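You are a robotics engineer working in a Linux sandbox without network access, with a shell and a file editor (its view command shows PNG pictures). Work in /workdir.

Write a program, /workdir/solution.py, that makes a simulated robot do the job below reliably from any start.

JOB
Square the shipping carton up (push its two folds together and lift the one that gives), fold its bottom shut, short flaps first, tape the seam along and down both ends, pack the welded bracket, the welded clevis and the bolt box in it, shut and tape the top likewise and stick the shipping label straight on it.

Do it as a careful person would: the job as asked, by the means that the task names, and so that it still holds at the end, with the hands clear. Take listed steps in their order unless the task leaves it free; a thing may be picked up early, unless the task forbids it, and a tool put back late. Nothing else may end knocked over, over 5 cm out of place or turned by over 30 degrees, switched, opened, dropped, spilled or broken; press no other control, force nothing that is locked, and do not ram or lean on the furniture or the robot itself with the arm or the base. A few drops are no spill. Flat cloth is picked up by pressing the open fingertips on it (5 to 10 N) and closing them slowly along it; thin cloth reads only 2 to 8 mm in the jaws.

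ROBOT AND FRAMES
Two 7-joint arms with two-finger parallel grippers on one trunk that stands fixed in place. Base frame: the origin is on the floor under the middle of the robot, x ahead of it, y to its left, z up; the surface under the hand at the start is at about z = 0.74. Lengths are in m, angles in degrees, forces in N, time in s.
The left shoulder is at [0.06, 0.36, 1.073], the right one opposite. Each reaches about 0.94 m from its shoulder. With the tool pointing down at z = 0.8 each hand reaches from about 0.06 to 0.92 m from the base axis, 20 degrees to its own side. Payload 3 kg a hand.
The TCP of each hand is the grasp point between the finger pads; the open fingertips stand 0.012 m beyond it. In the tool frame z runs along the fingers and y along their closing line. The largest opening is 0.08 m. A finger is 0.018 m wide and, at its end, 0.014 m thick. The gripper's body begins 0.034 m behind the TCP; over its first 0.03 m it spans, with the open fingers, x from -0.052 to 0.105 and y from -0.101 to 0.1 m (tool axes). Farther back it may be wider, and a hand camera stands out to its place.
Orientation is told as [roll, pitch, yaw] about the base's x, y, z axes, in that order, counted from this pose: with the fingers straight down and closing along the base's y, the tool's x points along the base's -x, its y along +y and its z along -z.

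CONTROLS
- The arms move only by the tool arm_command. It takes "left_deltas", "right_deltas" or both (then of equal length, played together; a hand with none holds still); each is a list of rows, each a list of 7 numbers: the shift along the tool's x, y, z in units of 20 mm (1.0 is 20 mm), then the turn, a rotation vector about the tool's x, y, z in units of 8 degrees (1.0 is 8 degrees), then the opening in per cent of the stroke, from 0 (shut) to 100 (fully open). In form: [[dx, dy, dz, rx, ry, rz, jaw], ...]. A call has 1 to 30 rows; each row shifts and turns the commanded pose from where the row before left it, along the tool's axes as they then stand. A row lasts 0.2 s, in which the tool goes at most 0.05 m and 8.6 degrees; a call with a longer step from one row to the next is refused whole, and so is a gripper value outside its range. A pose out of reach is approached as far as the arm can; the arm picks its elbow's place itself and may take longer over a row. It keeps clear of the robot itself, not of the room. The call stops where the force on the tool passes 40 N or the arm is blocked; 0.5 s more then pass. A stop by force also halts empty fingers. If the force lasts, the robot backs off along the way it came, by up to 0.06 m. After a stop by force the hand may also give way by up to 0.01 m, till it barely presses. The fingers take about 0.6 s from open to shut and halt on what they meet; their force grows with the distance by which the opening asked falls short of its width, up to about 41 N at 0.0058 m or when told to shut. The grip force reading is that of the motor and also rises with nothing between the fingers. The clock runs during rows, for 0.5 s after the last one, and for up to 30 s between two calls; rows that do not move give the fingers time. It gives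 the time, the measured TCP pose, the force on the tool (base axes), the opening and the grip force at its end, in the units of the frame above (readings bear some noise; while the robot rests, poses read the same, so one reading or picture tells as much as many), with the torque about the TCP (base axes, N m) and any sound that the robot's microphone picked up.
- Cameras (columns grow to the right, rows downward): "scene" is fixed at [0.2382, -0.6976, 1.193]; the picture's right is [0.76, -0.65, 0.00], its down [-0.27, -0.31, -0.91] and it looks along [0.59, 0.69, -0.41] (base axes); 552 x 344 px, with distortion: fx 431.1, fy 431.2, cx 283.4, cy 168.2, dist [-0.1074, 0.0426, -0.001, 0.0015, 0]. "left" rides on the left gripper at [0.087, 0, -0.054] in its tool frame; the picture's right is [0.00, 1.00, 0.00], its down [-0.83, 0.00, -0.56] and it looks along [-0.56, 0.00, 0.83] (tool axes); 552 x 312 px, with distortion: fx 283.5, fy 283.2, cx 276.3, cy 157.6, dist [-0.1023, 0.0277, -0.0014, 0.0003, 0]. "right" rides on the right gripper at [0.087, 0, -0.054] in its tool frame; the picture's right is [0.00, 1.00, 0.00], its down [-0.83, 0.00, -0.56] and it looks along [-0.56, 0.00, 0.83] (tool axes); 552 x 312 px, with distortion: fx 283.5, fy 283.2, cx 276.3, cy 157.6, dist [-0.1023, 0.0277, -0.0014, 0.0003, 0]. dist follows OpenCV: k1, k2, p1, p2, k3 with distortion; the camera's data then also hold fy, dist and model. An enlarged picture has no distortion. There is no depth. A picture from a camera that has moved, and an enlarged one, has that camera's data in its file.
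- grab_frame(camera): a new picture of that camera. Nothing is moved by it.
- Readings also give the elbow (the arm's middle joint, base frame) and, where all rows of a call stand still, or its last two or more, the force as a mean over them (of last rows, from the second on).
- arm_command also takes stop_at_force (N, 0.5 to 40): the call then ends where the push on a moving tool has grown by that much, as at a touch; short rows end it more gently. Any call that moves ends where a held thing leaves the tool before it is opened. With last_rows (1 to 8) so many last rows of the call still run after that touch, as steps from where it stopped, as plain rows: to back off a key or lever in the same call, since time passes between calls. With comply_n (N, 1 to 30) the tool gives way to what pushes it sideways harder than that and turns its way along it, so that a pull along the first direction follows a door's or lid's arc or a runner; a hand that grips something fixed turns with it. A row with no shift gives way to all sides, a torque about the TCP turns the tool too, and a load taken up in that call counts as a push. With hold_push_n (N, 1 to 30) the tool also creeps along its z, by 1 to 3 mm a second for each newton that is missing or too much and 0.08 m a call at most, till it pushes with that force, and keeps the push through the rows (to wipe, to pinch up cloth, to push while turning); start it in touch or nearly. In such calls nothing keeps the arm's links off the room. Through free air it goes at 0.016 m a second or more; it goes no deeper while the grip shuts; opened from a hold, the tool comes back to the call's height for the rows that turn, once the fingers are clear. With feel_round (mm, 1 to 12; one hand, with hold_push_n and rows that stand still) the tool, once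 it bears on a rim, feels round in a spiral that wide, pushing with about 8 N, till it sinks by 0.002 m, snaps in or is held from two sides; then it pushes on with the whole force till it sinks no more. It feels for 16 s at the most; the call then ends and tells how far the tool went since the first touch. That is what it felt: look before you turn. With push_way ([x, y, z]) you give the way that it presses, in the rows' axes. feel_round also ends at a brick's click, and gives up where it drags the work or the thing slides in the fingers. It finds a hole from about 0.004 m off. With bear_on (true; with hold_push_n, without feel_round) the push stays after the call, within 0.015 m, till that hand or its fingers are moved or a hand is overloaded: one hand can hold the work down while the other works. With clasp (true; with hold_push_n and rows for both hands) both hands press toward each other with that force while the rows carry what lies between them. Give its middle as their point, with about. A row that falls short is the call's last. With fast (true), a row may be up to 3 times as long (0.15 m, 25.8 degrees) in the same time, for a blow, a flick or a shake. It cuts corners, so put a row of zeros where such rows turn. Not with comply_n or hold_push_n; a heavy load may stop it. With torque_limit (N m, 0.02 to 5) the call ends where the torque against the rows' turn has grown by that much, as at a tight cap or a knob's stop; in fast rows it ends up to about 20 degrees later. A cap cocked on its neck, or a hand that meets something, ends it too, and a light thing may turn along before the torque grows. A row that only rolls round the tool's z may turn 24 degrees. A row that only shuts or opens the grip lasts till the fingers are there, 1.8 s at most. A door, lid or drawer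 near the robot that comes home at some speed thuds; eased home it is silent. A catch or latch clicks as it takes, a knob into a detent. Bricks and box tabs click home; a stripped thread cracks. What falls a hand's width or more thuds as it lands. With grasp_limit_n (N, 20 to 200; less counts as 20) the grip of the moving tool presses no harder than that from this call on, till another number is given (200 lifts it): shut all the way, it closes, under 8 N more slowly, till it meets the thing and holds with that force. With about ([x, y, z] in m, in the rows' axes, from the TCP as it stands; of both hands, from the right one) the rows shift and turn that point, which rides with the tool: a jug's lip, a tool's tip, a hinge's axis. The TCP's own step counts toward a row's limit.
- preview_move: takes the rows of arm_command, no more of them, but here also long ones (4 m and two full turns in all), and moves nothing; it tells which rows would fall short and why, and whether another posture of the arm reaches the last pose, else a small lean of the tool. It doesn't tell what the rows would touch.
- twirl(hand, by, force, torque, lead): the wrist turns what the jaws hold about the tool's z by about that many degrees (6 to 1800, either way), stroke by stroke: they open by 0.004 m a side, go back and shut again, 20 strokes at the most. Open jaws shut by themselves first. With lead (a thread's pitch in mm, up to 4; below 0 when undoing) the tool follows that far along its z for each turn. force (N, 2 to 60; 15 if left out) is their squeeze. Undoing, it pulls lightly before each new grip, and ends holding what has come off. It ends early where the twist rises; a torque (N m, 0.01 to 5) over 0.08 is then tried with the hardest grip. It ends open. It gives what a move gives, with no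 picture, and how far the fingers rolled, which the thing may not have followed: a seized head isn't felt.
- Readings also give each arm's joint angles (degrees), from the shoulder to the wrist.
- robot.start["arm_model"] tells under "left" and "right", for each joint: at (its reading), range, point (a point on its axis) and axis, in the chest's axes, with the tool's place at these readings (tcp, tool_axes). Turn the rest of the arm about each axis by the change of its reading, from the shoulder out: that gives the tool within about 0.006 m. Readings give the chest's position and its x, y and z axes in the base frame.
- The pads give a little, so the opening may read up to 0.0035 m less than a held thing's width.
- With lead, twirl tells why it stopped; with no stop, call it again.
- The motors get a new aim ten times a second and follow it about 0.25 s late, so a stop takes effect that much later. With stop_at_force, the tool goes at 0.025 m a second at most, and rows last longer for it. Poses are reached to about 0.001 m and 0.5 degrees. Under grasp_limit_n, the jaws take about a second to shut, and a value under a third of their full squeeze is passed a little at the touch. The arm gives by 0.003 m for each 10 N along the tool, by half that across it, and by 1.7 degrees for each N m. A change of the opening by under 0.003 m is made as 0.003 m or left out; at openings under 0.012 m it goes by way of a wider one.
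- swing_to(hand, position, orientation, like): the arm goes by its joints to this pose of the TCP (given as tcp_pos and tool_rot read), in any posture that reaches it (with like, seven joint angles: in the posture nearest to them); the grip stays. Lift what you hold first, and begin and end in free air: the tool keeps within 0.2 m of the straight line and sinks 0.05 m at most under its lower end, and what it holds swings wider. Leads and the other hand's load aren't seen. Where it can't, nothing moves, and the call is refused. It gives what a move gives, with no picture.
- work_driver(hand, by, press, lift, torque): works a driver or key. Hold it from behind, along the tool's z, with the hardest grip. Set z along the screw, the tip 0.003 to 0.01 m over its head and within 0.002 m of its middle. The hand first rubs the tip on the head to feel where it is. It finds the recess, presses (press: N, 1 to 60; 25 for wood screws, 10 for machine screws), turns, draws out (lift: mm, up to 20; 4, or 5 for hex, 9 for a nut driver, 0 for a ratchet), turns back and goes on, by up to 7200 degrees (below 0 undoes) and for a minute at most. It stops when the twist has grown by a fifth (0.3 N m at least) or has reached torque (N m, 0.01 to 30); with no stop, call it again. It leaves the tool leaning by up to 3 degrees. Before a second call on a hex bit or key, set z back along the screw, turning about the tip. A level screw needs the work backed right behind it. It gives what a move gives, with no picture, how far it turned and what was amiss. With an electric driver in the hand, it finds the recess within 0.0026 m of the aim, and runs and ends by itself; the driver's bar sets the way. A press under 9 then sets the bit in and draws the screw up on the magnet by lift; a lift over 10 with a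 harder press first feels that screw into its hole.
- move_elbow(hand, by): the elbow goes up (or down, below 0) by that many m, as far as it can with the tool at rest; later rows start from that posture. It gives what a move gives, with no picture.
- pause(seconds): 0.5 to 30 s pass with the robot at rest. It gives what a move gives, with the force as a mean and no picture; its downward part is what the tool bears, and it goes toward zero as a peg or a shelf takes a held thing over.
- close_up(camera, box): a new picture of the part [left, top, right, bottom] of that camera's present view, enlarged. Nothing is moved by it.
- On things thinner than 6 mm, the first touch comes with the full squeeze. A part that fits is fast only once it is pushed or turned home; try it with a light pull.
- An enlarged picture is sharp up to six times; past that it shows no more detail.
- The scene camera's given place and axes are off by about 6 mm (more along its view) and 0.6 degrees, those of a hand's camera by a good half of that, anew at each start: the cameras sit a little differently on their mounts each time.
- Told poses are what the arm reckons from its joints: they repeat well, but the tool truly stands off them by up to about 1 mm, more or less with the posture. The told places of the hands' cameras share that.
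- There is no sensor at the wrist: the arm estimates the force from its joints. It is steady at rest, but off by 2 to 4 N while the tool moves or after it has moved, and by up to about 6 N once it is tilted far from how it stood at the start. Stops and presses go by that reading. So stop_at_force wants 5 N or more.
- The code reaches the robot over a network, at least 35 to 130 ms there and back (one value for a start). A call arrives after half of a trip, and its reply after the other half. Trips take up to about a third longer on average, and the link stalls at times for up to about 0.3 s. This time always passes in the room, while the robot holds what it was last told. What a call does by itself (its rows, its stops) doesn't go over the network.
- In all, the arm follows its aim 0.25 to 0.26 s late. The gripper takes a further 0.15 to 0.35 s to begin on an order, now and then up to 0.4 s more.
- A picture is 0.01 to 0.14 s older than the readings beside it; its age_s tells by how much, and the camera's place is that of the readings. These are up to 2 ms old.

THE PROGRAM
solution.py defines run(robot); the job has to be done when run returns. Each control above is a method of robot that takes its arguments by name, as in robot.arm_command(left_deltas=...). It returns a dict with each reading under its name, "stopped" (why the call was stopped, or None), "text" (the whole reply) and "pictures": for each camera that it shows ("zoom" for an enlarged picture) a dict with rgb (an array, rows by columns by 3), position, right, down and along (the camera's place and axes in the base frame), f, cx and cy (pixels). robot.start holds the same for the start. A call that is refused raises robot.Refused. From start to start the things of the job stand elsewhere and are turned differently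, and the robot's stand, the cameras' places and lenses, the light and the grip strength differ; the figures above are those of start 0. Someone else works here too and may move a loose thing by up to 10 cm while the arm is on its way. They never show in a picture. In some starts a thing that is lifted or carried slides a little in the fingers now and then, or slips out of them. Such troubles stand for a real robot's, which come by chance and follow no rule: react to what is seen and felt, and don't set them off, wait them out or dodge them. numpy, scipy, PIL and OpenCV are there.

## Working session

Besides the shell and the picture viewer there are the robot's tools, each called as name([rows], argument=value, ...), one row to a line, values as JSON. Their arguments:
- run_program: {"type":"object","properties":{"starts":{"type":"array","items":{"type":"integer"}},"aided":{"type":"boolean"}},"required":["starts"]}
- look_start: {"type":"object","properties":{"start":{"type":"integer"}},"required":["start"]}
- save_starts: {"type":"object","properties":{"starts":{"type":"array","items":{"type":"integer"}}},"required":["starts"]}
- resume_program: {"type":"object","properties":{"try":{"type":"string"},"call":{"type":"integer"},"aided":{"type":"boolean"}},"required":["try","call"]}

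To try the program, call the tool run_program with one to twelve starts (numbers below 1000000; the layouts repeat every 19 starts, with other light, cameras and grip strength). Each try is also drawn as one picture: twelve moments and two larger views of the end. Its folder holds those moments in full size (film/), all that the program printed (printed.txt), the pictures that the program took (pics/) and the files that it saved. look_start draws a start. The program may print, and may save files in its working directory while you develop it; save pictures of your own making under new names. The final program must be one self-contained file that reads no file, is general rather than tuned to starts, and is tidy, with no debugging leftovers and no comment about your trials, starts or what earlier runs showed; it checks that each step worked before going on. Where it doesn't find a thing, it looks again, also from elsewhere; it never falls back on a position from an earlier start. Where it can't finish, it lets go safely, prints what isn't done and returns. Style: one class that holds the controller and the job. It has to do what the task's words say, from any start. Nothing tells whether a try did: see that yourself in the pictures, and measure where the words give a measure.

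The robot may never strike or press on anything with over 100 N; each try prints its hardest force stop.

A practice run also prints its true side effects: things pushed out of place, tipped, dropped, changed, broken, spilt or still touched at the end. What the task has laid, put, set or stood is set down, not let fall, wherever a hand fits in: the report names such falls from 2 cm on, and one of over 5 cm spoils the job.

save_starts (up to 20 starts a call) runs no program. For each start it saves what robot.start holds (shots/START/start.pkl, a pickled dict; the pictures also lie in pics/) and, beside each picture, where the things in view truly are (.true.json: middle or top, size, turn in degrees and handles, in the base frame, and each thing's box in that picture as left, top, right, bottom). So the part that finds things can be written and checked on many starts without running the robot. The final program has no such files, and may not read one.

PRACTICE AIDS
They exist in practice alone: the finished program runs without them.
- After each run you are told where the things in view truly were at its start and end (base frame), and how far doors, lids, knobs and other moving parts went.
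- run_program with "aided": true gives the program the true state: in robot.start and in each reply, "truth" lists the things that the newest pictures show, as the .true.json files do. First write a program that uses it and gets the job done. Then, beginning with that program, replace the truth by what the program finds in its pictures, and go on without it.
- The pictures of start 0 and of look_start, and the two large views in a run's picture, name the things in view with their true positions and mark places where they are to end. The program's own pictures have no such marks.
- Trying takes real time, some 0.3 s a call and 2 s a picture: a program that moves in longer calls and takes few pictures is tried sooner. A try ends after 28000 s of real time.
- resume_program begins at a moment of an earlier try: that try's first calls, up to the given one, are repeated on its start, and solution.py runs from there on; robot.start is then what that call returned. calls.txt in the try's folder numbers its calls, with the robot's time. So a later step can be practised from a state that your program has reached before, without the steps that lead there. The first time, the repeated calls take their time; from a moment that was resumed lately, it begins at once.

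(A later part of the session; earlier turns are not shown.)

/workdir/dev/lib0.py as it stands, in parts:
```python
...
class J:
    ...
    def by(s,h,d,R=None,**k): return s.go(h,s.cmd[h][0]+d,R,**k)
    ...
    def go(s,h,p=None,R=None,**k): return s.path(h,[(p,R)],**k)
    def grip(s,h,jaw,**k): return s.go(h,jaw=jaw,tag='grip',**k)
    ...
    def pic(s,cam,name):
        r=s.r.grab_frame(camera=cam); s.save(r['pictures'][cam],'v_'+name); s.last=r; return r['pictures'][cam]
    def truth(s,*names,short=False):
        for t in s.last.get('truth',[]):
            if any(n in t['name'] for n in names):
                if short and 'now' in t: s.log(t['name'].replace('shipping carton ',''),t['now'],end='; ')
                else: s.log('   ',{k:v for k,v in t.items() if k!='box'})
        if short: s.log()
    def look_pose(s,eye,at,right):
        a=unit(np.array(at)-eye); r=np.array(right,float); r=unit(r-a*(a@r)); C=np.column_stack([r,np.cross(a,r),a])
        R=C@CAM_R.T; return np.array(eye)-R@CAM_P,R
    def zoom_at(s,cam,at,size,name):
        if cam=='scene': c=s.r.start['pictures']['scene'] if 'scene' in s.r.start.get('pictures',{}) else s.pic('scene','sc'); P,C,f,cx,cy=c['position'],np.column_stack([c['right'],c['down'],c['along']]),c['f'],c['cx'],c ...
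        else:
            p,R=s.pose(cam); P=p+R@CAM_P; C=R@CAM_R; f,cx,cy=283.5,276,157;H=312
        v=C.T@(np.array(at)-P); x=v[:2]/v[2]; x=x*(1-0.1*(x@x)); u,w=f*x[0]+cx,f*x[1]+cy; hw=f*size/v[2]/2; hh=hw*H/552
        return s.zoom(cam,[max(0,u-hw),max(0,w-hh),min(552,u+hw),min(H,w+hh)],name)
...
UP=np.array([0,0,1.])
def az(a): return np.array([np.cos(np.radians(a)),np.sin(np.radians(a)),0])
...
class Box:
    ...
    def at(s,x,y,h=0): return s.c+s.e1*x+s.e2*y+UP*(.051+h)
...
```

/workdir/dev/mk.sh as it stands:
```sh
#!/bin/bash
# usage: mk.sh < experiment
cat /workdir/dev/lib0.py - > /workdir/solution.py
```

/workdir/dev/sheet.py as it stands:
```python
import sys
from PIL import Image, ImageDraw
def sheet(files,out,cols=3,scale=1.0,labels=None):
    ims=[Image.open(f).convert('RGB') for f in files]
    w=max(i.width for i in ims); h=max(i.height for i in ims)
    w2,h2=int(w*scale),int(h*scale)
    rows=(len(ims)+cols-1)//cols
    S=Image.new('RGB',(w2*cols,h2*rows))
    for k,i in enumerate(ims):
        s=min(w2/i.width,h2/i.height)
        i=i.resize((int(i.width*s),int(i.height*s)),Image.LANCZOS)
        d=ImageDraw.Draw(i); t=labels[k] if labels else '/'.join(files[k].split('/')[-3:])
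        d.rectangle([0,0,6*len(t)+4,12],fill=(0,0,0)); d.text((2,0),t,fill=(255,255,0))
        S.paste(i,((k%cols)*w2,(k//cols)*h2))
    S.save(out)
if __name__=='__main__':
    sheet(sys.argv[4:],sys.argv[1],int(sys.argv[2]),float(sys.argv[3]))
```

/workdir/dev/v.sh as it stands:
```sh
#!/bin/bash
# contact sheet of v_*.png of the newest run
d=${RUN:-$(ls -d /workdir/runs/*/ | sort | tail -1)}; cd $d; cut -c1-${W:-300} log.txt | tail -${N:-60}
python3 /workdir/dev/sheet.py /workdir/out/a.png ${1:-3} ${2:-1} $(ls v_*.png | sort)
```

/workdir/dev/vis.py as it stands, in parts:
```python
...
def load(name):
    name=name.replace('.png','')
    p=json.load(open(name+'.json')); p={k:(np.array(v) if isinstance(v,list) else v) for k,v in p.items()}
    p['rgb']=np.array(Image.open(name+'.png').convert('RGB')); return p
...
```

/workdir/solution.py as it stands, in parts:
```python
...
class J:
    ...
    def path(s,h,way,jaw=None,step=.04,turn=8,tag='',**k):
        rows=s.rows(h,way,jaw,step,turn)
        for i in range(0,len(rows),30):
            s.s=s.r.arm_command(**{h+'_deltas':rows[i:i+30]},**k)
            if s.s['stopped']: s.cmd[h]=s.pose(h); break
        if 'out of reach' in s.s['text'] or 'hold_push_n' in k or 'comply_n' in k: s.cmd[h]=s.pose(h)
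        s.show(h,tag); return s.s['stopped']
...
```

```bash
cd /workdir
sed -n '/^def run/,$p' runs/044_start0/solution.py; ls runs/044_start0 runs/044_start0/pics | head -80; python3 - <<'E'
import sys; sys.path.insert(0,'dev')
import json
for n in (0,1,2):
    import glob
    for f in sorted(glob.glob(f'shots/{n}/pics/*.true.json'))[:1]:
        d=json.load(open(f))
        for t in d if isinstance(d,list) else d.get('things',d):
            if 'label' in t['name'] or 'feeder' in t['name']: print(n,t)
E
```

```text
def run(robot):
    j=J(robot); show=j.show; j.show=lambda h,*a:(show(h,*a) if j.s['stopped'] or 'reach' in j.s['text'] or 'short' in j.s['text'] else 0)
    B=Box([.6503,-.1847],-4,.792); j.jaw={'left':100,'right':100}
    P=lambda t,sg=1,**k:B.long(sg,t,lean=np.interp(t,[-30,0],[35,50]),r=np.interp(t,[0,50,90],[.066,.05,.05]),**k)
    j.cmd['left']=B.long(1,28,lean=55,r=.056)
    j.go('right',*up(P(-32,-1,off=.02),.08)); j.go('right',*P(-32,-1,off=.008),step=.02)
    j.path('right',[P(t,-1) for t in np.linspace(-32,28,11)[1:]]); F(j,'a0','top flap',pic=False)
    j.arc(lambda t:(P(28+32*t),P(28+32*t,-1)),6); F(j,'a1','top flap',pic=False)
    j.jaw['right']=60
    j.arc(lambda t:(P(60+33*t),P(60+33*t,-1)),6); F(j,'a2','top flap')
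    press(j,'right',P(93,-1),10)
    j.path('left',[up(P(t),.004) for t in(80,65,50,35,18)]); j.go('left',*up(P(18,off=.01),.02),jaw=0); F(j,'a3','top flap',pic=False)
    j.go('left',*catch(B,18,off=.012)); F(j,'a4','top flap')
    j.path('left',[catch(B,t) for t in np.linspace(18,88,13)]); F(j,'a5','top flap')
    j.go('left',*across(B,h=.001),jaw=45,step=.005); press(j,'left',across(B),11); F(j,'a6','top flap')
    j.by('right',[0,-.02,.1],step=.02); F(j,'a7','top flap'); B=boxof(j,.792); B=Box(B.c+B.e2*.003,B.a,.792-.0015); j.log(B.c,B.a)
    g=np.array([.6948,-.480,.769]); j.go('right',g+[0,0,.15],hand(190),jaw=100); j.go('right',g,step=.02); j.grip('right',0); show('right','gun'); j.by('right',[0,0,.2])
    j.go('right',[.62,-.40,1.03],gunpose(B,0,0,60)[1]); j.go('right',*gunpose(B,.135,.08,5,-.1)); show('right','b')
    def go(W,tag='',**k):
        j.path('right',W,step=.008,**k); f=np.array(j.s['right_force']); p,R=j.pose('right'); r=p+R@[-.195,-.0335,0]-B.at(0,0,.002)
        j.log(tag,j.s['time_s'],'at %.1f %.1f'%(r@B.e1*1e3,r[2]*1e3),'F %.1f %.1f'%(f@B.e1,f[2]),'L',j.s['left_force'],[l[:90] for l in j.s['text'].split('\n') if 'heard' in l or 'stopped' in l or 'reach' in l],np.round(j.s['right_joint angles']))
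        assert not j.s['stopped']
    G=lambda *a,**k:gunpush(B,*a,**k)
    j.go('right',*gunpose(B,.14,.03,-5)); go([G(.135,-.07,-10,0,0)],'near'); go([G(.1235,-.07,-10,0)],'touch'); j.pic('scene','b0')
    for h in(-.05,-.025,-.002): go([G(.1235,h,-10,0)],'wall')
    go([G(.111+.0125*np.cos(np.radians(t)),.0125*np.sin(np.radians(t)),-10,t,F=6) for t in range(10,91,10)],'edge')
    for x,g in((.09,-8),(.05,-5),(.0,0)): go([G(x,.012,g,90)],'top')
    F(j,'b1','top flap'); j.by('left',[0,0,.03],step=.01); F(j,'b2','top flap',pic=False)
    j.jaw['left']=100; Q=B.long(1,90,r=.024,lean=45); j.path('left',[(j.cmd['left'][0]+B.e2*.06,None),up(Q,.03)]); j.go('left',*up(Q,-.001),step=.01); press(j,'left',Q,15); F(j,'b3','top flap',pic=False)
    for x,g in((-.05,10),(-.107,20)): go([G(x,.012,g,90)],'top')
    go([G(-.115,.013,25,90,0),G(-.127,.008,35,90,0),G(-.132,-.006,48,90,0),G(-.132,-.02,48,90,0)],'edge')
    go([G(-.118,-.02,48,90,0)],'in'); go([G(-.118,-.06,48,90,0)],'down'); j.pic('scene','c0')
    for g in(41,33): go([G(-.1135,-.035,g,180,6,pt=(-.1845,-.0085))],'cut%d'%g)
    go([G(-.16,-.05,33,180,0)],'away'); go([G(-.17,.05,10,180,0)],'away'); j.by('left',[0,0,.08]); j.go('right',*G(-.05,.08,0,180,0)); j.by('right',-B.e2*.15); F(j,'c1','top flap')
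    j.go('right',[.62,-.40,1.03],gunpose(B,0,0,60)[1]); j.go('right',[.68,-.45,1.0],hand(190))
    g=np.array([.6948,-.480,.769]); j.go('right',g+[0,0,.03]); j.go('right',g+[0,0,-.002],step=.005); j.grip('right',100); j.by('right',[0,0,.25])
    j.go('left',*j.look_pose(np.array([.62,.14,.95]),[.79,.14,.815],[0,-1,0])); j.pic('left','d0'); j.zoom_at('left',[.79,.14,.815],.16,'d1'); j.truth('label')
    j.go('left',*j.look_pose(np.array([.76,.3,.87]),[.78,.14,.815],[1,0,0])); j.zoom_at('left',[.79,.14,.815],.16,'d2')
    j.go('right',*j.look_pose(B.at(0,-.05,.25),B.at(0,0,0),B.e1)); j.pic('right','d3')
runs/044_start0:
calls.txt
film
film.png
log.txt
pics
printed.txt
solution.py
v_a2.json
v_a2.png
v_a4.json
v_a4.png
v_a5.json
v_a5.png
v_a6.json
v_a6.png
v_a7.json
v_a7.png
v_b0.json
v_b0.png
v_b1.json
v_b1.png
v_c0.json
v_c0.png
v_c1.json
v_c1.png
v_d0.json
v_d0.png
v_d1.json
v_d1.png
v_d2.json
v_d2.png
v_d3.json
v_d3.png

runs/044_start0/pics:
482_scene.json
482_scene.png
486_scene.json
486_scene.png
488_scene.json
488_scene.png
490_scene.json
490_scene.png
494_scene.json
494_scene.png
496_scene.json
496_scene.png
498_scene.json
498_scene.png
502_scene.json
502_scene.png
504_scene.json
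504_scene.png
514_scene.json
514_scene.png
522_scene.json
522_scene.png
524_scene.json
524_scene.png
529_scene.json
529_scene.png
535_scene.json
535_scene.png
543_scene.json
543_scene.png
551_left.json
551_left.png
552_zoom.json
552_zoom.png
554_zoom.json
554_zoom.png
556_right.json
556_right.png
0 {'name': 'shipping label', 'centre': [0.82, 0.14, 0.815], 'size': [0.076, 0.114, 0.0], 'yaw': -90.0, 'tilt': 0, 'foot_top_z': [0.814, 0.816], 'box': [135, 202, 212, 263]}
0 {'name': 'label feeder', 'centre': [0.846, 0.14, 0.777], 'size': [0.12, 0.118, 0.075], 'yaw': -90.0, 'tilt': 0, 'foot_top_z': [0.74, 0.815], 'box': [126, 184, 235, 274]}
1 {'name': 'shipping label', 'centre': [0.893, 0.136, 0.815], 'size': [0.076, 0.114, 0.0], 'yaw': -80.0, 'tilt': 0, 'foot_top_z': [0.814, 0.816], 'box': [173, 226, 233, 272]}
2 {'name': 'shipping label', 'centre': [0.82, -0.06, 0.815], 'size': [0.076, 0.114, 0.0], 'yaw': -90.0, 'tilt': 0, 'foot_top_z': [0.814, 0.816], 'box': [86, 168, 170, 236]}
2 {'name': 'label feeder', 'centre': [0.846, -0.06, 0.777], 'size': [0.12, 0.118, 0.075], 'yaw': -90.0, 'tilt': 0, 'foot_top_z': [0.74, 0.815], 'box': [82, 156, 201, 247]}
```

```bash
cd /workdir; tail -5 runs/044_start0/log.txt; tail -5 runs/044_start0/calls.txt; head -3 runs/044_start0/calls.txt; python3 dev/sheet.py out/a.png 2 1.5 runs/044_start0/v_d0.png runs/044_start0/v_d1.png runs/044_start0/v_d2.png runs/044_start0/v_d3.png
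```

```text
away 652.8 at -169.2 52.1 F -0.4 -1.5 L [-5.3, 2.0, 13.3] [] [-29.  -9.  26. 148.  93.  93.  31.]
c1 656.6 [-3.2, 2.2, 0.1] [-0.2, -3.6, -1.6]   back top flap 90.3; front top flap 90.3; right top flap 90.0; left top flap 90.0; 
       [0.646, -0.262, 0.792] 176.0 90
    {'name': 'shipping label', 'centre': [0.82, 0.14, 0.815], 'size': [0.076, 0.114, 0.0], 'yaw': -90.0, 'tilt': 0, 'foot_top_z': [0.814, 0.816]}
    {'name': 'label feeder', 'centre': [0.846, 0.14, 0.777], 'size': [0.12, 0.118, 0.075], 'yaw': -90.0, 'tilt': 0, 'foot_top_z': [0.74, 0.815]}
479 675.1 s close_up
480 680.1 s arm_command
481 680.2 s close_up
482 683.9 s arm_command
483 684.0 s grab_frame
1 3.0 s arm_command
2 6.0 s arm_command
3 6.9 s arm_command
```

View /workdir/out/a.png

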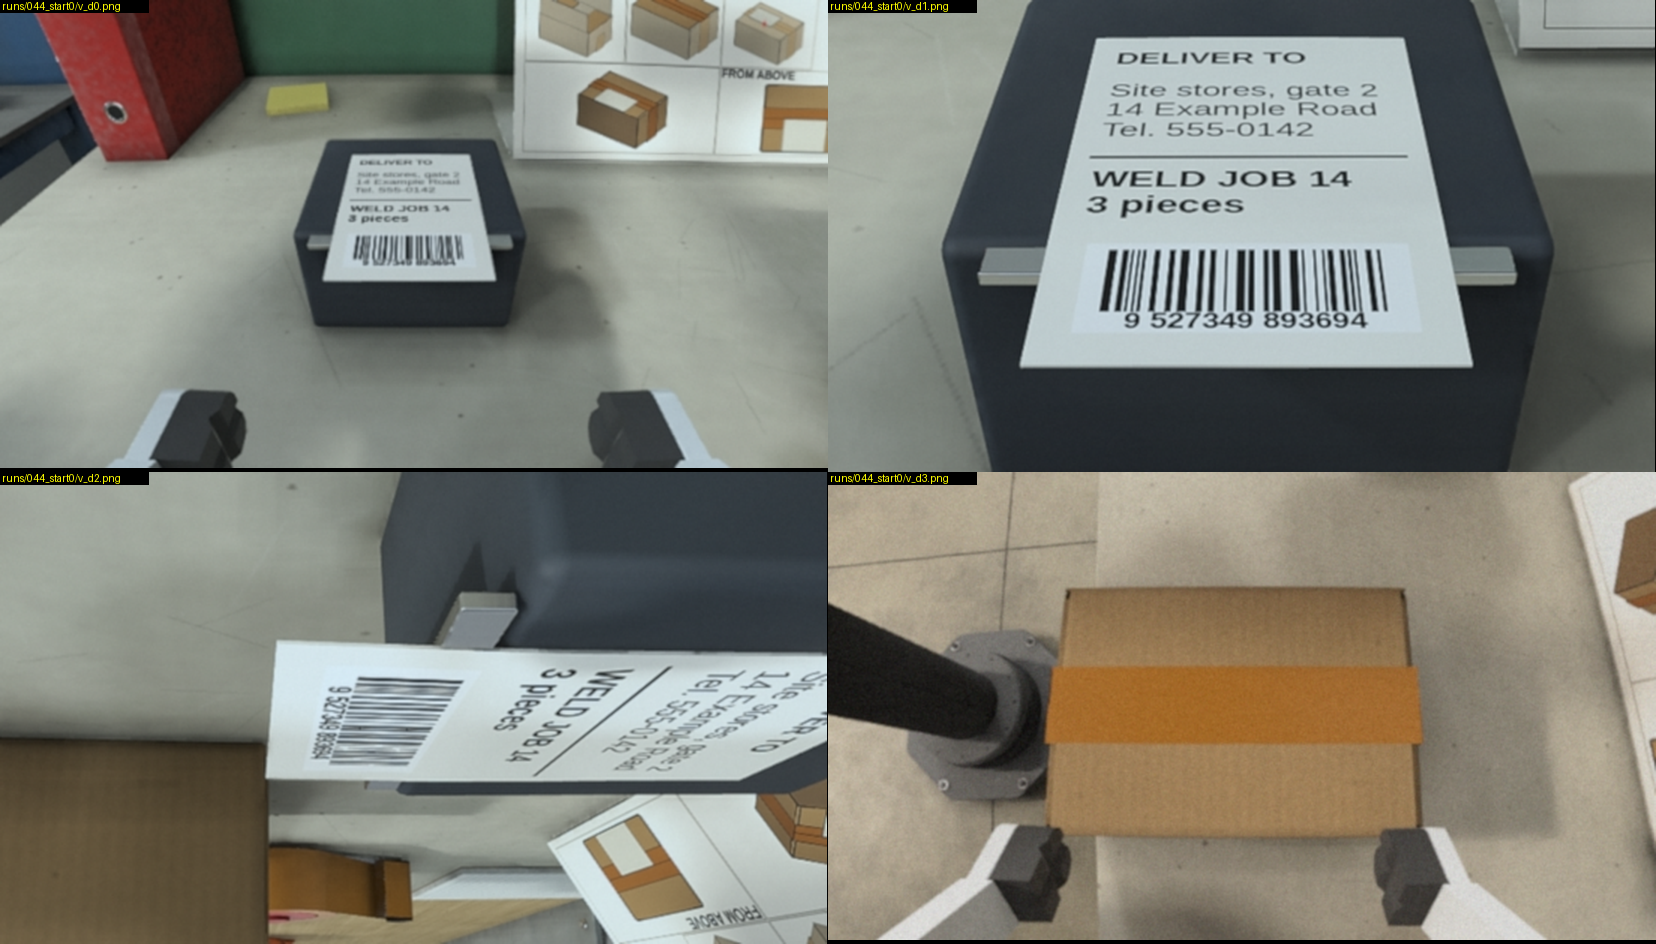

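```bash
cd /workdir; cat >> dev/lib0.py <<'E'
def pinchpose(tip,a,th):
    """fingertips at tip, pointing along azimuth a and th degrees downward, closing in that vertical plane; camera on the left"""
    z=az(a)*np.cos(np.radians(th))-UP*np.sin(np.radians(th)); x=az(a+90); R=np.column_stack([x,np.cross(z,x),z]); return np.array(tip)-.012*z,R
E
dev/mk.sh <<'E'
def run(robot):
    j=J(robot); B=Box([.6503,-.1847],-4,.792)
    j.go('right',*j.look_pose(np.array([.74,-.12,.98]),[.78,.14,.83],[1,0,0]))
    j.by('left',[-.05,0,.1])
    e=np.array([.763,.14,.815])
    j.go('left',*pinchpose(e+[-.06,0,.08],0,36),jaw=50)
    j.go('left',*pinchpose(e+[-.03,0,0],0,36),step=.02); j.zoom_at('right',e,.2,'a0')
    j.go('left',*pinchpose(e+[.014,0,0],0,36),step=.01); j.zoom_at('right',e,.2,'a1'); j.pic('left','a2')
    j.grip('left',0); j.zoom_at('right',e,.2,'a3'); j.truth('label')
    for i,d in enumerate(([0,0,.015],[-.005,0,.035],[-.01,0,.06],[-.02,0,.12])):
        j.go('left',*pinchpose(e+[.014,0,0]+d,0,36),step=.005); j.zoom_at('right',e+[.04,0,d[2]/2],.25,'b%d'%i); j.truth('label')
    j.pic('left','c0')
E
```

```text
(no output)
```

resume_program(try="044_start0", call=483, aided=true)

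```text
start 0: the program ran to its end; ended at 706 s after 19 calls; force stops 0; side effects: dp label is still touched; dp carton back top is still touched; bolt box was let fall 2 cm into its place; picture: runs/045_start0/film.png
truly, at the start (base frame, m): shipping carton middle [0.73, -0.075, 0.742], turned -90.0 degrees; welded bracket middle [0.712, 0.127, 0.759], turned -101.0 degrees; shipping carton inside top [0.685, -0.075, 0.818], turned -90.0 degrees; welded clevis middle [0.706, 0.284, 0.759], turned 32.0 degrees; bolt box middle [0.587, 0.106, 0.756], turned 147.0 degrees; shipping label middle [0.82, 0.14, 0.815], turned -90.0 degrees; shipping carton back bottom flap middle [0.641, -0.225, 0.751], turned to 0.0 degrees (shut 90.0, open 0.0); shipping carton right bottom flap middle [0.645, -0.26, 0.744], turned to -0.0 degrees (shut 90.0, open 0.0); shipping carton back wall middle [0.73, -0.225, 0.751], turned to 178.0 degrees (shut 90.0, open 0.0); shipping carton right wall middle [0.73, -0.26, 0.744], turned to 2.0 degrees (shut 90.0, open 0.0); shipping carton front bottom flap middle [0.641, -0.075, 0.742], turned to 0.0 degrees (shut 90.0, open 0.0); shipping carton left bottom flap middle [0.645, -0.04, 0.748], turned to 0.0 degrees (shut 90.0, open 0.0); shipping carton back top flap middle [0.819, -0.225, 0.751], turned to 0.0 degrees (shut 90.0, open 0.0); shipping carton right top flap middle [0.815, -0.26, 0.744], turned to -0.0 degrees (shut 90.0, open 0.0); label feeder middle [0.846, 0.14, 0.777], turned -90.0 degrees; shipping carton left wall middle [0.73, -0.04, 0.748], turned to 2.0 degrees (shut 90.0, open 0.0)
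truly, at the end (base frame, m): shipping carton middle [0.647, -0.258, 0.792], turned 176.0 degrees; shipping label middle [0.789, 0.14, 0.902], turned -90.0 degrees; shipping carton back top flap middle [0.656, -0.143, 0.843], turned to 90.2 degrees (shut 90.0, open 0.0); shipping carton back wall middle [0.658, -0.105, 0.792], turned to 89.9 degrees (shut 90.0, open 0.0); shipping carton left wall middle [0.764, -0.189, 0.792], turned to 90.1 degrees (shut 90.0, open 0.0); label feeder middle [0.847, 0.14, 0.777], turned -90.0 degrees; shipping carton front top flap middle [0.65, -0.22, 0.843], turned to 90.2 degrees (shut 90.0, open 0.0); shipping carton right top flap middle [0.579, -0.177, 0.839], turned to 89.9 degrees (shut 90.0, open 0.0); shipping carton right wall middle [0.541, -0.174, 0.792], turned to 90.1 degrees (shut 90.0, open 0.0); leaflet middle [1.099, -0.17, 0.873], turned -90.0 degrees; red tape gun middle [0.746, -0.454, 0.769], turned 10.0 degrees
truly, parts that move: shipping carton back bottom flap turns from 90 (shut) to 0 (open) degrees: 0 at the start, 0 to 90 on the way, 90 at the end; shipping carton right bottom flap turns from 90 (shut) to 0 (open) degrees: -0 at the start, -0 to 89.7 on the way, 89.7 at the end; shipping carton back wall turns from 90 (shut) to 0 (open) degrees: 178 at the start, 89.8 to 178 on the way, 89.9 at the end; shipping carton right wall turns from 90 (shut) to 0 (open) degrees: 2 at the start, 2 to 90.2 on the way, 90.1 at the end; shipping carton front bottom flap turns from 90 (shut) to 0 (open) degrees: 0 at the start, 0 to 90 on the way, 90 at the end; shipping carton left bottom flap turns from 90 (shut) to 0 (open) degrees: 0 at the start, 0 to 89.7 on the way, 89.7 at the end; shipping carton back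 top flap turns from 90 (shut) to 0 (open) degrees: 0 at the start, 0 to 90.3 on the way, 90.2 at the end; shipping carton right top flap turns from 90 (shut) to 0 (open) degrees: -0 at the start, -0 to 90 on the way, 89.9 at the end
```

```bash
cd /workdir; W=220 dev/v.sh 3 1; head -c 600 runs/045_start0/printed.txt
```

```text
 t=686.1 r p=752.7 -61.5 900.3 e=0.3 -1.0 2.7 r=132 85 36 er=-1.1 0.2 0.4 F=-0.8 -5.7 7.8 T=-0.61 0.15 -0.02 w=80.0 g=0.0 q=-12 60 30 84 83 67 36
 t=688.0 l p=719.8 196.6 978.7 e=1.2 0.6 -0.1 r=2 -37 -85 er=0.0 0.0 0.0 F=-2.2 0.9 1.5 T=-0.14 -0.11 0.09 w=80.0 g=0.0 q=-44 43 61 105 -1 40 -79
 t=691.1 l p=694.2 141.1 902.9 e=0.9 1.1 0.8 r=54 0 -90 er=0.0 -0.1 0.1 F=-2.3 3.8 1.5 T=-0.52 -0.14 -0.22 w=40.0 g=0.1 q=66 45 -47 126 5 -26 -53
 t=692.7 l p=723.7 140.8 822.5 e=0.4 0.8 0.4 r=54 0 -90 er=0.0 -0.2 0.1 F=-1.6 2.7 2.3 T=-0.41 0.13 -0.27 w=40.0 g=0.1 q=58 59 -41 115 6 -29 -49
 t=694.5 l p=767.9 140.7 822.6 e=0.6 0.7 0.5 r=54 0 -90 er=0.1 -0.1 0.1 F=-1.3 1.8 2.4 T=-0.60 0.09 -0.15 w=40.0 g=0.1 q=52 61 -39 106 3 -24 -48
grip t=696.3 l p=767.8 140.7 833.9 e=0.5 0.7 11.8 r=56 -0 -90 er=-0.2 -1.8 0.1 F=-5.5 1.9 21.5 T=-0.24 -0.61 -0.27 w=0.6 g=41.3 q=54 61 -40 106 4 -26 -49
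    {'name': 'shipping label', 'centre': [0.823, 0.14, 0.825], 'size': [0.076, 0.114, 0.0], 'yaw': -90.0, 'tilt': 0, 'foot_top_z': [0.815, 0.834]}
    {'name': 'label feeder', 'centre': [0.846, 0.14, 0.777], 'size': [0.12, 0.118, 0.075], 'yaw': -90.0, 'tilt': 0, 'foot_top_z': [0.74, 0.815]}
 t=697.7 l p=767.3 140.6 837.1 e=0.0 0.6 0.0 r=54 0 -90 er=0.0 -0.3 0.0 F=-1.8 1.8 2.7 T=-0.24 0.01 -0.23 w=0.3 g=40.7 q=53 59 -40 107 3 -24 -49
    {'name': 'shipping label', 'centre': [0.822, 0.14, 0.826], 'size': [0.076, 0.114, 0.0], 'yaw': -90.0, 'tilt': 1, 'foot_top_z': [0.815, 0.838]}
    {'name': 'label feeder', 'centre': [0.847, 0.14, 0.777], 'size': [0.12, 0.118, 0.075], 'yaw': -90.0, 'tilt': 0, 'foot_top_z': [0.74, 0.815]}
 t=699.6 l p=762.0 140.8 856.9 e=-0.3 0.8 -0.2 r=54 0 -90 er=0.0 -0.1 0.1 F=-2.2 1.9 1.9 T=-0.31 0.02 -0.22 w=0.3 g=41.1 q=54 56 -40 109 2 -23 -50
    {'name': 'shipping label', 'centre': [0.815, 0.14, 0.836], 'size': [0.076, 0.114, 0.0], 'yaw': -90.0, 'tilt': 22, 'foot_top_z': [0.815, 0.857]}
    {'name': 'label feeder', 'centre': [0.847, 0.14, 0.777], 'size': [0.12, 0.118, 0.075], 'yaw': -90.0, 'tilt': 0, 'foot_top_z': [0.74, 0.815]}
 t=701.7 l p=757.7 141.2 882.5 e=0.4 1.2 0.4 r=54 0 -90 er=-0.0 -0.1 0.0 F=-2.9 2.5 1.7 T=-0.34 -0.09 -0.28 w=0.3 g=41.1 q=55 52 -42 112 1 -22 -50
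    {'name': 'shipping label', 'centre': [0.804, 0.141, 0.849], 'size': [0.076, 0.114, 0.0], 'yaw': -90.0, 'tilt': 38, 'foot_top_z': [0.815, 0.883]}
    {'name': 'label feeder', 'centre': [0.847, 0.14, 0.777], 'size': [0.12, 0.118, 0.075], 'yaw': -90.0, 'tilt': 0, 'foot_top_z': [0.74, 0.815]}
 t=705.2 l p=748.0 140.9 941.5 e=0.7 0.9 -0.6 r=54 0 -90 er=-0.0 -0.1 0.0 F=-1.4 1.5 1.1 T=-0.32 -0.15 -0.18 w=0.3 g=41.3 q=59 43 -45 116 -1 -18 -53
    {'name': 'shipping label', 'centre': [0.789, 0.14, 0.902], 'size': [0.076, 0.114, 0.0], 'yaw': -90.0, 'tilt': 48, 'foot_top_z': [0.862, 0.942]}
    {'name': 'label feeder', 'centre': [0.847, 0.14, 0.777], 'size': [0.12, 0.118, 0.075], 'yaw': -90.0, 'tilt': 0, 'foot_top_z': [0.74, 0.815]}
```

View /workdir/out/a.png

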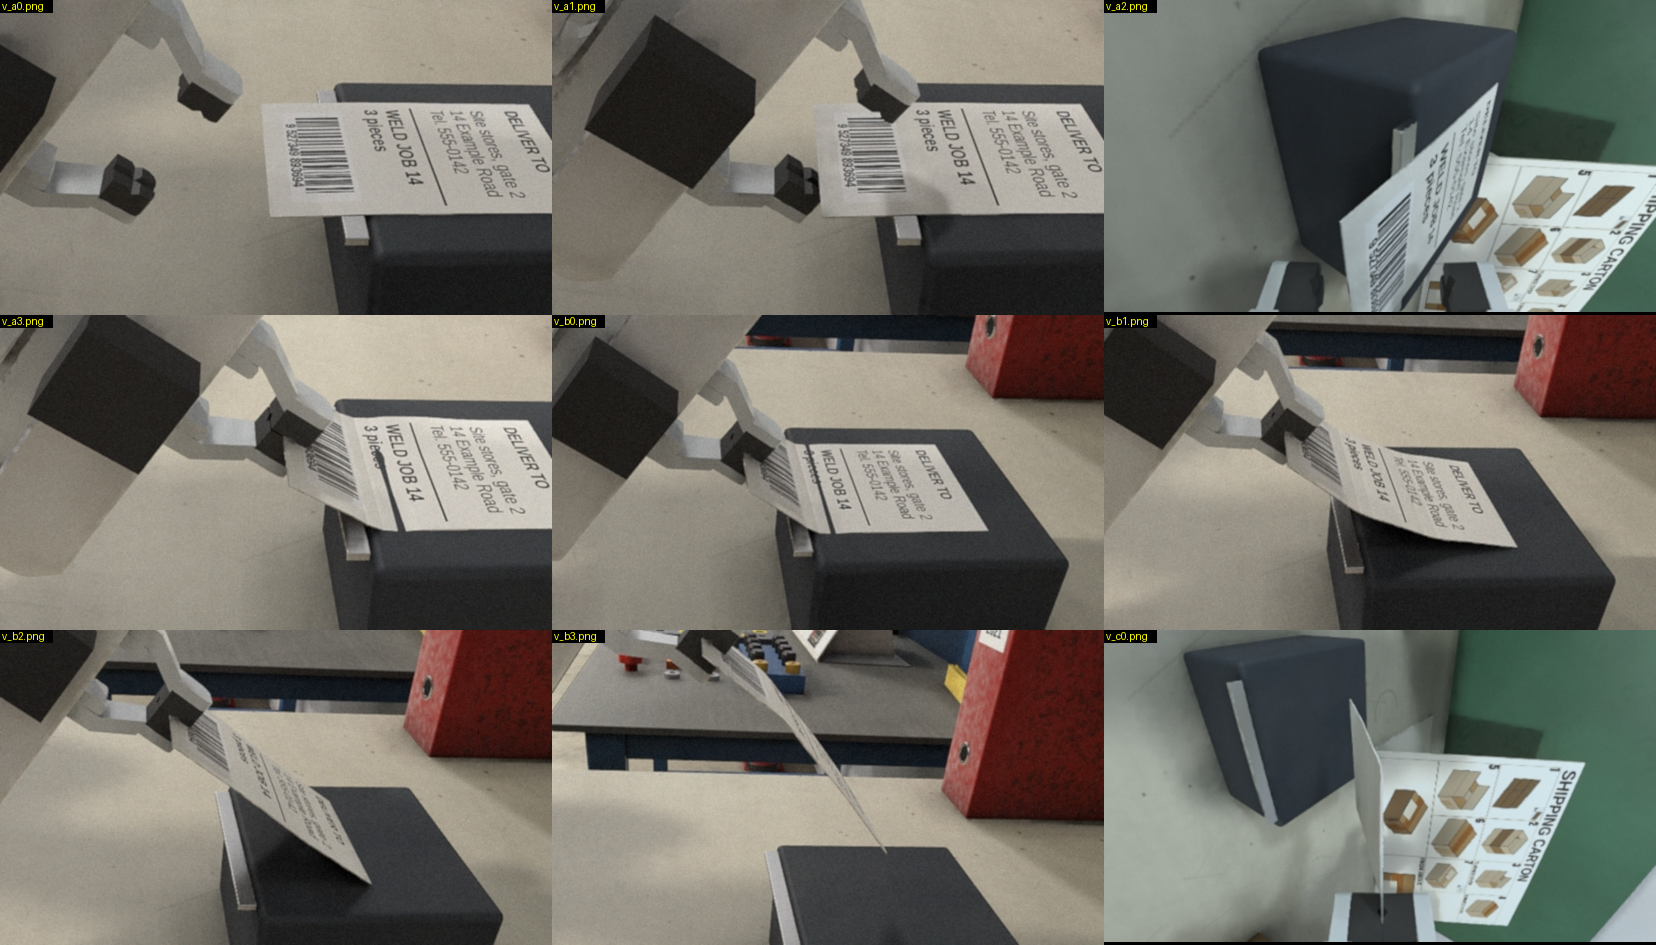

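```bash
cd /workdir
dev/mk.sh <<'E'
def run(robot):
    j=J(robot); B=Box([.6523,-.1817],-4,.792)
    j.go('right',*j.look_pose(np.array([.66,-.42,.93]),B.at(0,0,0.02),[1,0,0]))
    j.by('left',[-.05,0,.1])
    e=np.array([.763,.14,.815]); H=e+[.038,0,0]
    hp=lambda H,a,th,d=.022:pinchpose(H-d*(az(a)*np.cos(np.radians(th))-UP*np.sin(np.radians(th))),a,th)
    j.go('left',*pinchpose(e+[-.06,0,.08],0,36),jaw=60)
    j.go('left',*pinchpose(e+[-.03,0,0.008],0,36),step=.02)
    j.go('left',*hp(H+UP*.001,0,36),step=.01); j.grip('left',0); j.pic('left','a0')
    j.path('left',[hp(H+d,0,36) for d in([-.005,0,.02],[-.015,0,.05],[-.03,0,.12])],step=.01); j.pic('left','a1'); j.truth('label')
    y=.0
    E=B.at(.057,y,.002)
    def lay(psi,up_=0): return hp(E+.076*(-B.e1*np.cos(np.radians(psi))+UP*np.sin(np.radians(psi)))+UP*up_,B.a,np.interp(psi,[0,50],[55,33]))
    j.go('left',*lay(50,.06)); j.go('left',*lay(50,.01),step=.02); j.zoom_at('right',B.at(0,0,.03),.3,'b0'); j.truth('label')
    for i,ps in enumerate(([50,45,40,35],[30,25,20,15],[10,5,2,0])):
        j.path('left',[lay(p) for p in ps],step=.005); j.zoom_at('right',B.at(0,0,.03),.3,'b%d'%(i+1)); j.truth('label')
    j.go('left',*lay(0,-.002),step=.002); j.truth('label')
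    j.grip('left',12); j.zoom_at('right',B.at(0,0,.03),.3,'c0'); j.truth('label')
    for i in range(3):
        j.by('left',-j.cmd['left'][1][:,2]*.012,step=.004); j.zoom_at('right',B.at(0,0,.03),.3,'c%d'%(i+1)); j.truth('label')
    j.by('left',[-.03,0,.06]); j.zoom_at('right',B.at(0,0,.03),.3,'c5'); j.truth('label')
E
```

```text
(no output)
```

resume_program(try="044_start0", call=483, aided=true)

```text
start 0: the program ran to its end; ended at 719 s after 29 calls; force stops 0; side effects: dp gun is still touched; bolt box was let fall 2 cm into its place; picture: runs/046_start0/film.png
truly, at the start (base frame, m): shipping carton middle [0.73, -0.075, 0.742], turned -90.0 degrees; welded bracket middle [0.712, 0.127, 0.759], turned -101.0 degrees; shipping carton inside top [0.685, -0.075, 0.818], turned -90.0 degrees; welded clevis middle [0.706, 0.284, 0.759], turned 32.0 degrees; bolt box middle [0.587, 0.106, 0.756], turned 147.0 degrees; shipping label middle [0.82, 0.14, 0.815], turned -90.0 degrees; shipping carton back bottom flap middle [0.641, -0.225, 0.751], turned to 0.0 degrees (shut 90.0, open 0.0); shipping carton right bottom flap middle [0.645, -0.26, 0.744], turned to -0.0 degrees (shut 90.0, open 0.0); shipping carton back wall middle [0.73, -0.225, 0.751], turned to 178.0 degrees (shut 90.0, open 0.0); shipping carton right wall middle [0.73, -0.26, 0.744], turned to 2.0 degrees (shut 90.0, open 0.0); shipping carton front bottom flap middle [0.641, -0.075, 0.742], turned to 0.0 degrees (shut 90.0, open 0.0); shipping carton left bottom flap middle [0.645, -0.04, 0.748], turned to 0.0 degrees (shut 90.0, open 0.0); shipping carton back top flap middle [0.819, -0.225, 0.751], turned to 0.0 degrees (shut 90.0, open 0.0); shipping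 carton right top flap middle [0.815, -0.26, 0.744], turned to -0.0 degrees (shut 90.0, open 0.0); label feeder middle [0.846, 0.14, 0.777], turned -90.0 degrees; shipping carton left wall middle [0.73, -0.04, 0.748], turned to 2.0 degrees (shut 90.0, open 0.0)
truly, at the end (base frame, m): shipping carton middle [0.645, -0.261, 0.792], turned 176.0 degrees; shipping label middle [0.657, -0.182, 0.846], turned -94.0 degrees; shipping carton front top flap middle [0.648, -0.223, 0.843], turned to 90.2 degrees (shut 90.0, open 0.0); shipping carton back top flap middle [0.654, -0.146, 0.843], turned to 90.2 degrees (shut 90.0, open 0.0); shipping carton left top flap middle [0.724, -0.189, 0.839], turned to 89.9 degrees (shut 90.0, open 0.0); shipping carton right wall middle [0.539, -0.176, 0.792], turned to 90.1 degrees (shut 90.0, open 0.0); red tape gun middle [0.752, -0.453, 0.772], turned 9.0 degrees; shipping carton left wall middle [0.762, -0.192, 0.792], turned to 90.1 degrees (shut 90.0, open 0.0); shipping carton back wall middle [0.656, -0.108, 0.792], turned to 89.9 degrees (shut 90.0, open 0.0)
truly, parts that move: shipping carton back bottom flap turns from 90 (shut) to 0 (open) degrees: 0 at the start, 0 to 0 on the way, 0 at the end; shipping carton right bottom flap turns from 90 (shut) to 0 (open) degrees: -0 at the start, -0 to -0 on the way, -0 at the end; shipping carton back wall turns from 90 (shut) to 0 (open) degrees: 178 at the start, 89.9 to 178 on the way, 89.9 at the end; shipping carton right wall turns from 90 (shut) to 0 (open) degrees: 2 at the start, 2 to 90.1 on the way, 90.1 at the end; shipping carton front bottom flap turns from 90 (shut) to 0 (open) degrees: 0 at the start, 0 to 0 on the way, 0 at the end; shipping carton left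 bottom flap turns from 90 (shut) to 0 (open) degrees: 0 at the start, 0 to 0 on the way, 0 at the end; shipping carton back top flap turns from 90 (shut) to 0 (open) degrees: 0 at the start, 0 to 90.3 on the way, 90.2 at the end; shipping carton right top flap turns from 90 (shut) to 0 (open) degrees: -0 at the start, -0 to 90 on the way, 89.9 at the end
```

```bash
cd /workdir; W=200 dev/v.sh 3 1 | grep -v feeder
```

```text
 t=686.4 r p=658.0 -341.3 873.6 e=0.0 0.0 0.0 r=178 73 90 er=0.0 0.0 0.0 F=-0.4 -2.6 2.1 T=0.00 0.04 -0.16 w=80.0 g=0.1 q=-35 62 19 88 68 105 36 the right wrist leant on something, up to 24 N stops so
 t=687.7 l p=718.8 196.2 978.7 e=0.0 0.2 0.1 r=2 -37 -85 er=0.1 0.0 0.0 F=-2.5 1.4 1.5 T=-0.18 -0.15 0.10 w=80.0 g=0.0 q=-44 43 61 106 -1 40 -79 the right wrist leant on something, up to 8 N stops so 
 t=690.1 l p=694.0 141.2 902.7 e=0.7 1.2 0.6 r=54 -0 -90 er=-0.1 0.1 -0.0 F=-0.7 4.0 2.5 T=-0.63 0.20 -0.25 w=48.0 g=0.1 q=66 45 -46 126 5 -26 -53 the right wrist leant on something, up to 6 N stops s
 t=691.5 l p=722.9 140.8 829.8 e=-0.4 0.8 -0.3 r=54 0 -90 er=0.1 -0.1 0.2 F=-1.1 1.4 2.3 T=-0.41 0.00 -0.03 w=48.0 g=0.0 q=59 58 -41 116 6 -28 -49 the right wrist leant on something, up to 7 N stops s
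 t=693.2 l p=773.1 140.3 835.8 e=-0.4 0.3 -0.2 r=54 0 -90 er=0.1 0.0 0.2 F=-2.7 2.2 2.5 T=-0.53 -0.11 -0.23 w=48.0 g=0.1 q=52 60 -39 105 2 -23 -49 the right wrist leant on something, up to 5 N stops s
grip t=694.6 l p=774.5 141.5 838.1 e=1.0 1.5 2.1 r=54 0 -90 er=0.0 -0.4 0.2 F=-0.2 3.0 5.1 T=-0.41 -0.13 -0.16 w=0.3 g=40.8 q=52 60 -40 105 3 -23 -49 the right wrist leant on something, up to 7 N stop
 t=698.2 l p=742.9 140.2 955.1 e=-0.6 0.2 0.1 r=54 -0 -90 er=-0.1 -0.1 0.1 F=-0.9 3.9 1.5 T=-0.30 0.05 -0.50 w=0.3 g=40.7 q=61 41 -46 118 -1 -18 -53 the right wrist leant on something, up to 6 N stops
    {'name': 'shipping label', 'centre': [0.786, 0.139, 0.914], 'size': [0.076, 0.114, 0.0], 'yaw': -90.0, 'tilt': 48, 'foot_top_z': [0.874, 0.954]}
 t=700.8 l p=631.0 -179.8 981.5 e=-1.0 0.5 -0.2 r=57 0 -94 er=0.0 0.2 0.3 F=-1.5 2.0 2.9 T=-0.21 0.18 -0.17 w=0.3 g=41.5 q=97 63 -64 97 16 11 -38 the right wrist leant on something, up to 7 N stops so
 t=702.1 l p=631.4 -180.3 932.2 e=-0.6 -0.0 0.5 r=57 -0 -94 er=-0.2 0.1 0.1 F=-1.5 3.0 1.3 T=-0.39 0.08 -0.40 w=0.3 g=41.1 q=95 68 -62 96 17 8 -35 the right wrist leant on something, up to 6 N stops s
    {'name': 'shipping label', 'centre': [0.676, -0.184, 0.892], 'size': [0.076, 0.114, 0.0], 'yaw': -94.0, 'tilt': 45, 'foot_top_z': [0.854, 0.931]}
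 t=704.7 l p=619.7 -178.6 910.1 e=-1.2 0.9 -0.2 r=50 0 -94 er=-0.0 -0.1 -0.0 F=-1.7 2.0 2.5 T=-0.29 -0.01 -0.16 w=0.3 g=40.9 q=93 63 -56 96 16 10 -38 the right wrist leant on something, up to 5 N stop
    {'name': 'shipping label', 'centre': [0.669, -0.183, 0.877], 'size': [0.076, 0.114, 0.0], 'yaw': -94.0, 'tilt': 35, 'foot_top_z': [0.844, 0.909]}
 t=707.9 l p=612.7 -176.7 890.4 e=-0.7 2.3 0.3 r=42 0 -94 er=0.0 -0.0 -0.0 F=-0.9 1.3 0.7 T=-0.42 -0.03 -0.07 w=0.3 g=41.1 q=88 58 -49 95 16 16 -43 the right wrist leant on something, up to 6 N stops 
    {'name': 'shipping label', 'centre': [0.664, -0.181, 0.867], 'size': [0.076, 0.114, 0.0], 'yaw': -94.0, 'tilt': 21, 'foot_top_z': [0.845, 0.889]}
 t=710.0 l p=612.7 -178.4 877.7 e=-1.2 0.6 4.8 r=36 0 -94 er=0.1 -0.5 0.1 F=-3.1 2.6 8.9 T=-0.25 -0.22 0.11 w=0.3 g=40.8 q=84 57 -44 92 18 21 -48 the right wrist leant on something, up to 5 N stops so
    {'name': 'shipping label', 'centre': [0.664, -0.183, 0.86], 'size': [0.076, 0.114, 0.0], 'yaw': -94.0, 'tilt': 0, 'foot_top_z': [0.845, 0.876]}
 t=711.0 l p=612.7 -178.3 877.7 e=-1.2 0.7 6.8 r=35 0 -94 er=0.1 -0.4 -0.0 F=-5.3 4.0 13.2 T=-0.32 -0.28 0.01 w=0.3 g=40.5 q=83 56 -44 91 18 21 -48 the right wrist leant on something, up to 5 N stops 
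    {'name': 'shipping label', 'centre': [0.664, -0.183, 0.86], 'size': [0.076, 0.114, 0.0], 'yaw': -94.0, 'tilt': 0, 'foot_top_z': [0.845, 0.876]}
grip t=712.8 l p=612.8 -178.3 877.8 e=-1.1 0.7 6.9 r=36 0 -94 er=0.1 -0.5 -0.0 F=-1.9 1.7 1.8 T=-0.35 -0.21 -0.05 w=10.2 g=0.1 q=83 56 -44 92 18 21 -48 the right wrist leant on something, up to 6 N st
    {'name': 'shipping label', 'centre': [0.662, -0.182, 0.859], 'size': [0.076, 0.114, 0.0], 'yaw': -94.0, 'tilt': 1, 'foot_top_z': [0.845, 0.873]}
 t=714.2 l p=606.5 -177.2 881.2 e=-0.5 1.3 0.5 r=35 0 -94 er=0.0 0.2 -0.0 F=-2.0 1.7 1.1 T=-0.17 -0.17 -0.11 w=10.2 g=0.0 q=84 55 -44 93 18 21 -48 the right wrist leant on something, up to 6 N stops s
    {'name': 'shipping label', 'centre': [0.661, -0.182, 0.857], 'size': [0.076, 0.114, 0.0], 'yaw': -94.0, 'tilt': 0, 'foot_top_z': [0.845, 0.87]}
 t=715.7 l p=600.0 -177.2 890.6 e=-0.2 0.9 0.1 r=35 0 -94 er=0.0 0.2 -0.1 F=-2.2 2.2 1.1 T=-0.42 -0.24 -0.18 w=10.2 g=0.0 q=85 54 -45 94 17 21 -48 the right wrist leant on something, up to 6 N stops s
    {'name': 'shipping label', 'centre': [0.657, -0.182, 0.846], 'size': [0.076, 0.114, 0.0], 'yaw': -94.0, 'tilt': 0, 'foot_top_z': [0.845, 0.847]}
 t=717.1 l p=592.3 -176.0 900.9 e=-1.0 1.6 0.6 r=35 0 -94 er=0.0 0.2 -0.1 F=-1.3 2.0 0.2 T=-0.25 -0.11 -0.32 w=10.2 g=0.1 q=87 52 -46 96 16 22 -47 the right wrist leant on something, up to 6 N stops s
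    {'name': 'shipping label', 'centre': [0.657, -0.182, 0.846], 'size': [0.076, 0.114, 0.0], 'yaw': -94.0, 'tilt': 0, 'foot_top_z': [0.845, 0.847]}
 t=719.2 l p=562.2 -176.9 960.7 e=-1.1 0.7 0.4 r=35 0 -94 er=0.0 0.2 -0.0 F=-0.6 2.0 1.0 T=-0.34 -0.10 -0.34 w=10.2 g=0.0 q=95 45 -53 101 15 26 -47 the right wrist leant on something, up to 7 N stops 
    {'name': 'shipping label', 'centre': [0.657, -0.182, 0.846], 'size': [0.076, 0.114, 0.0], 'yaw': -94.0, 'tilt': 0, 'foot_top_z': [0.845, 0.847]}
```

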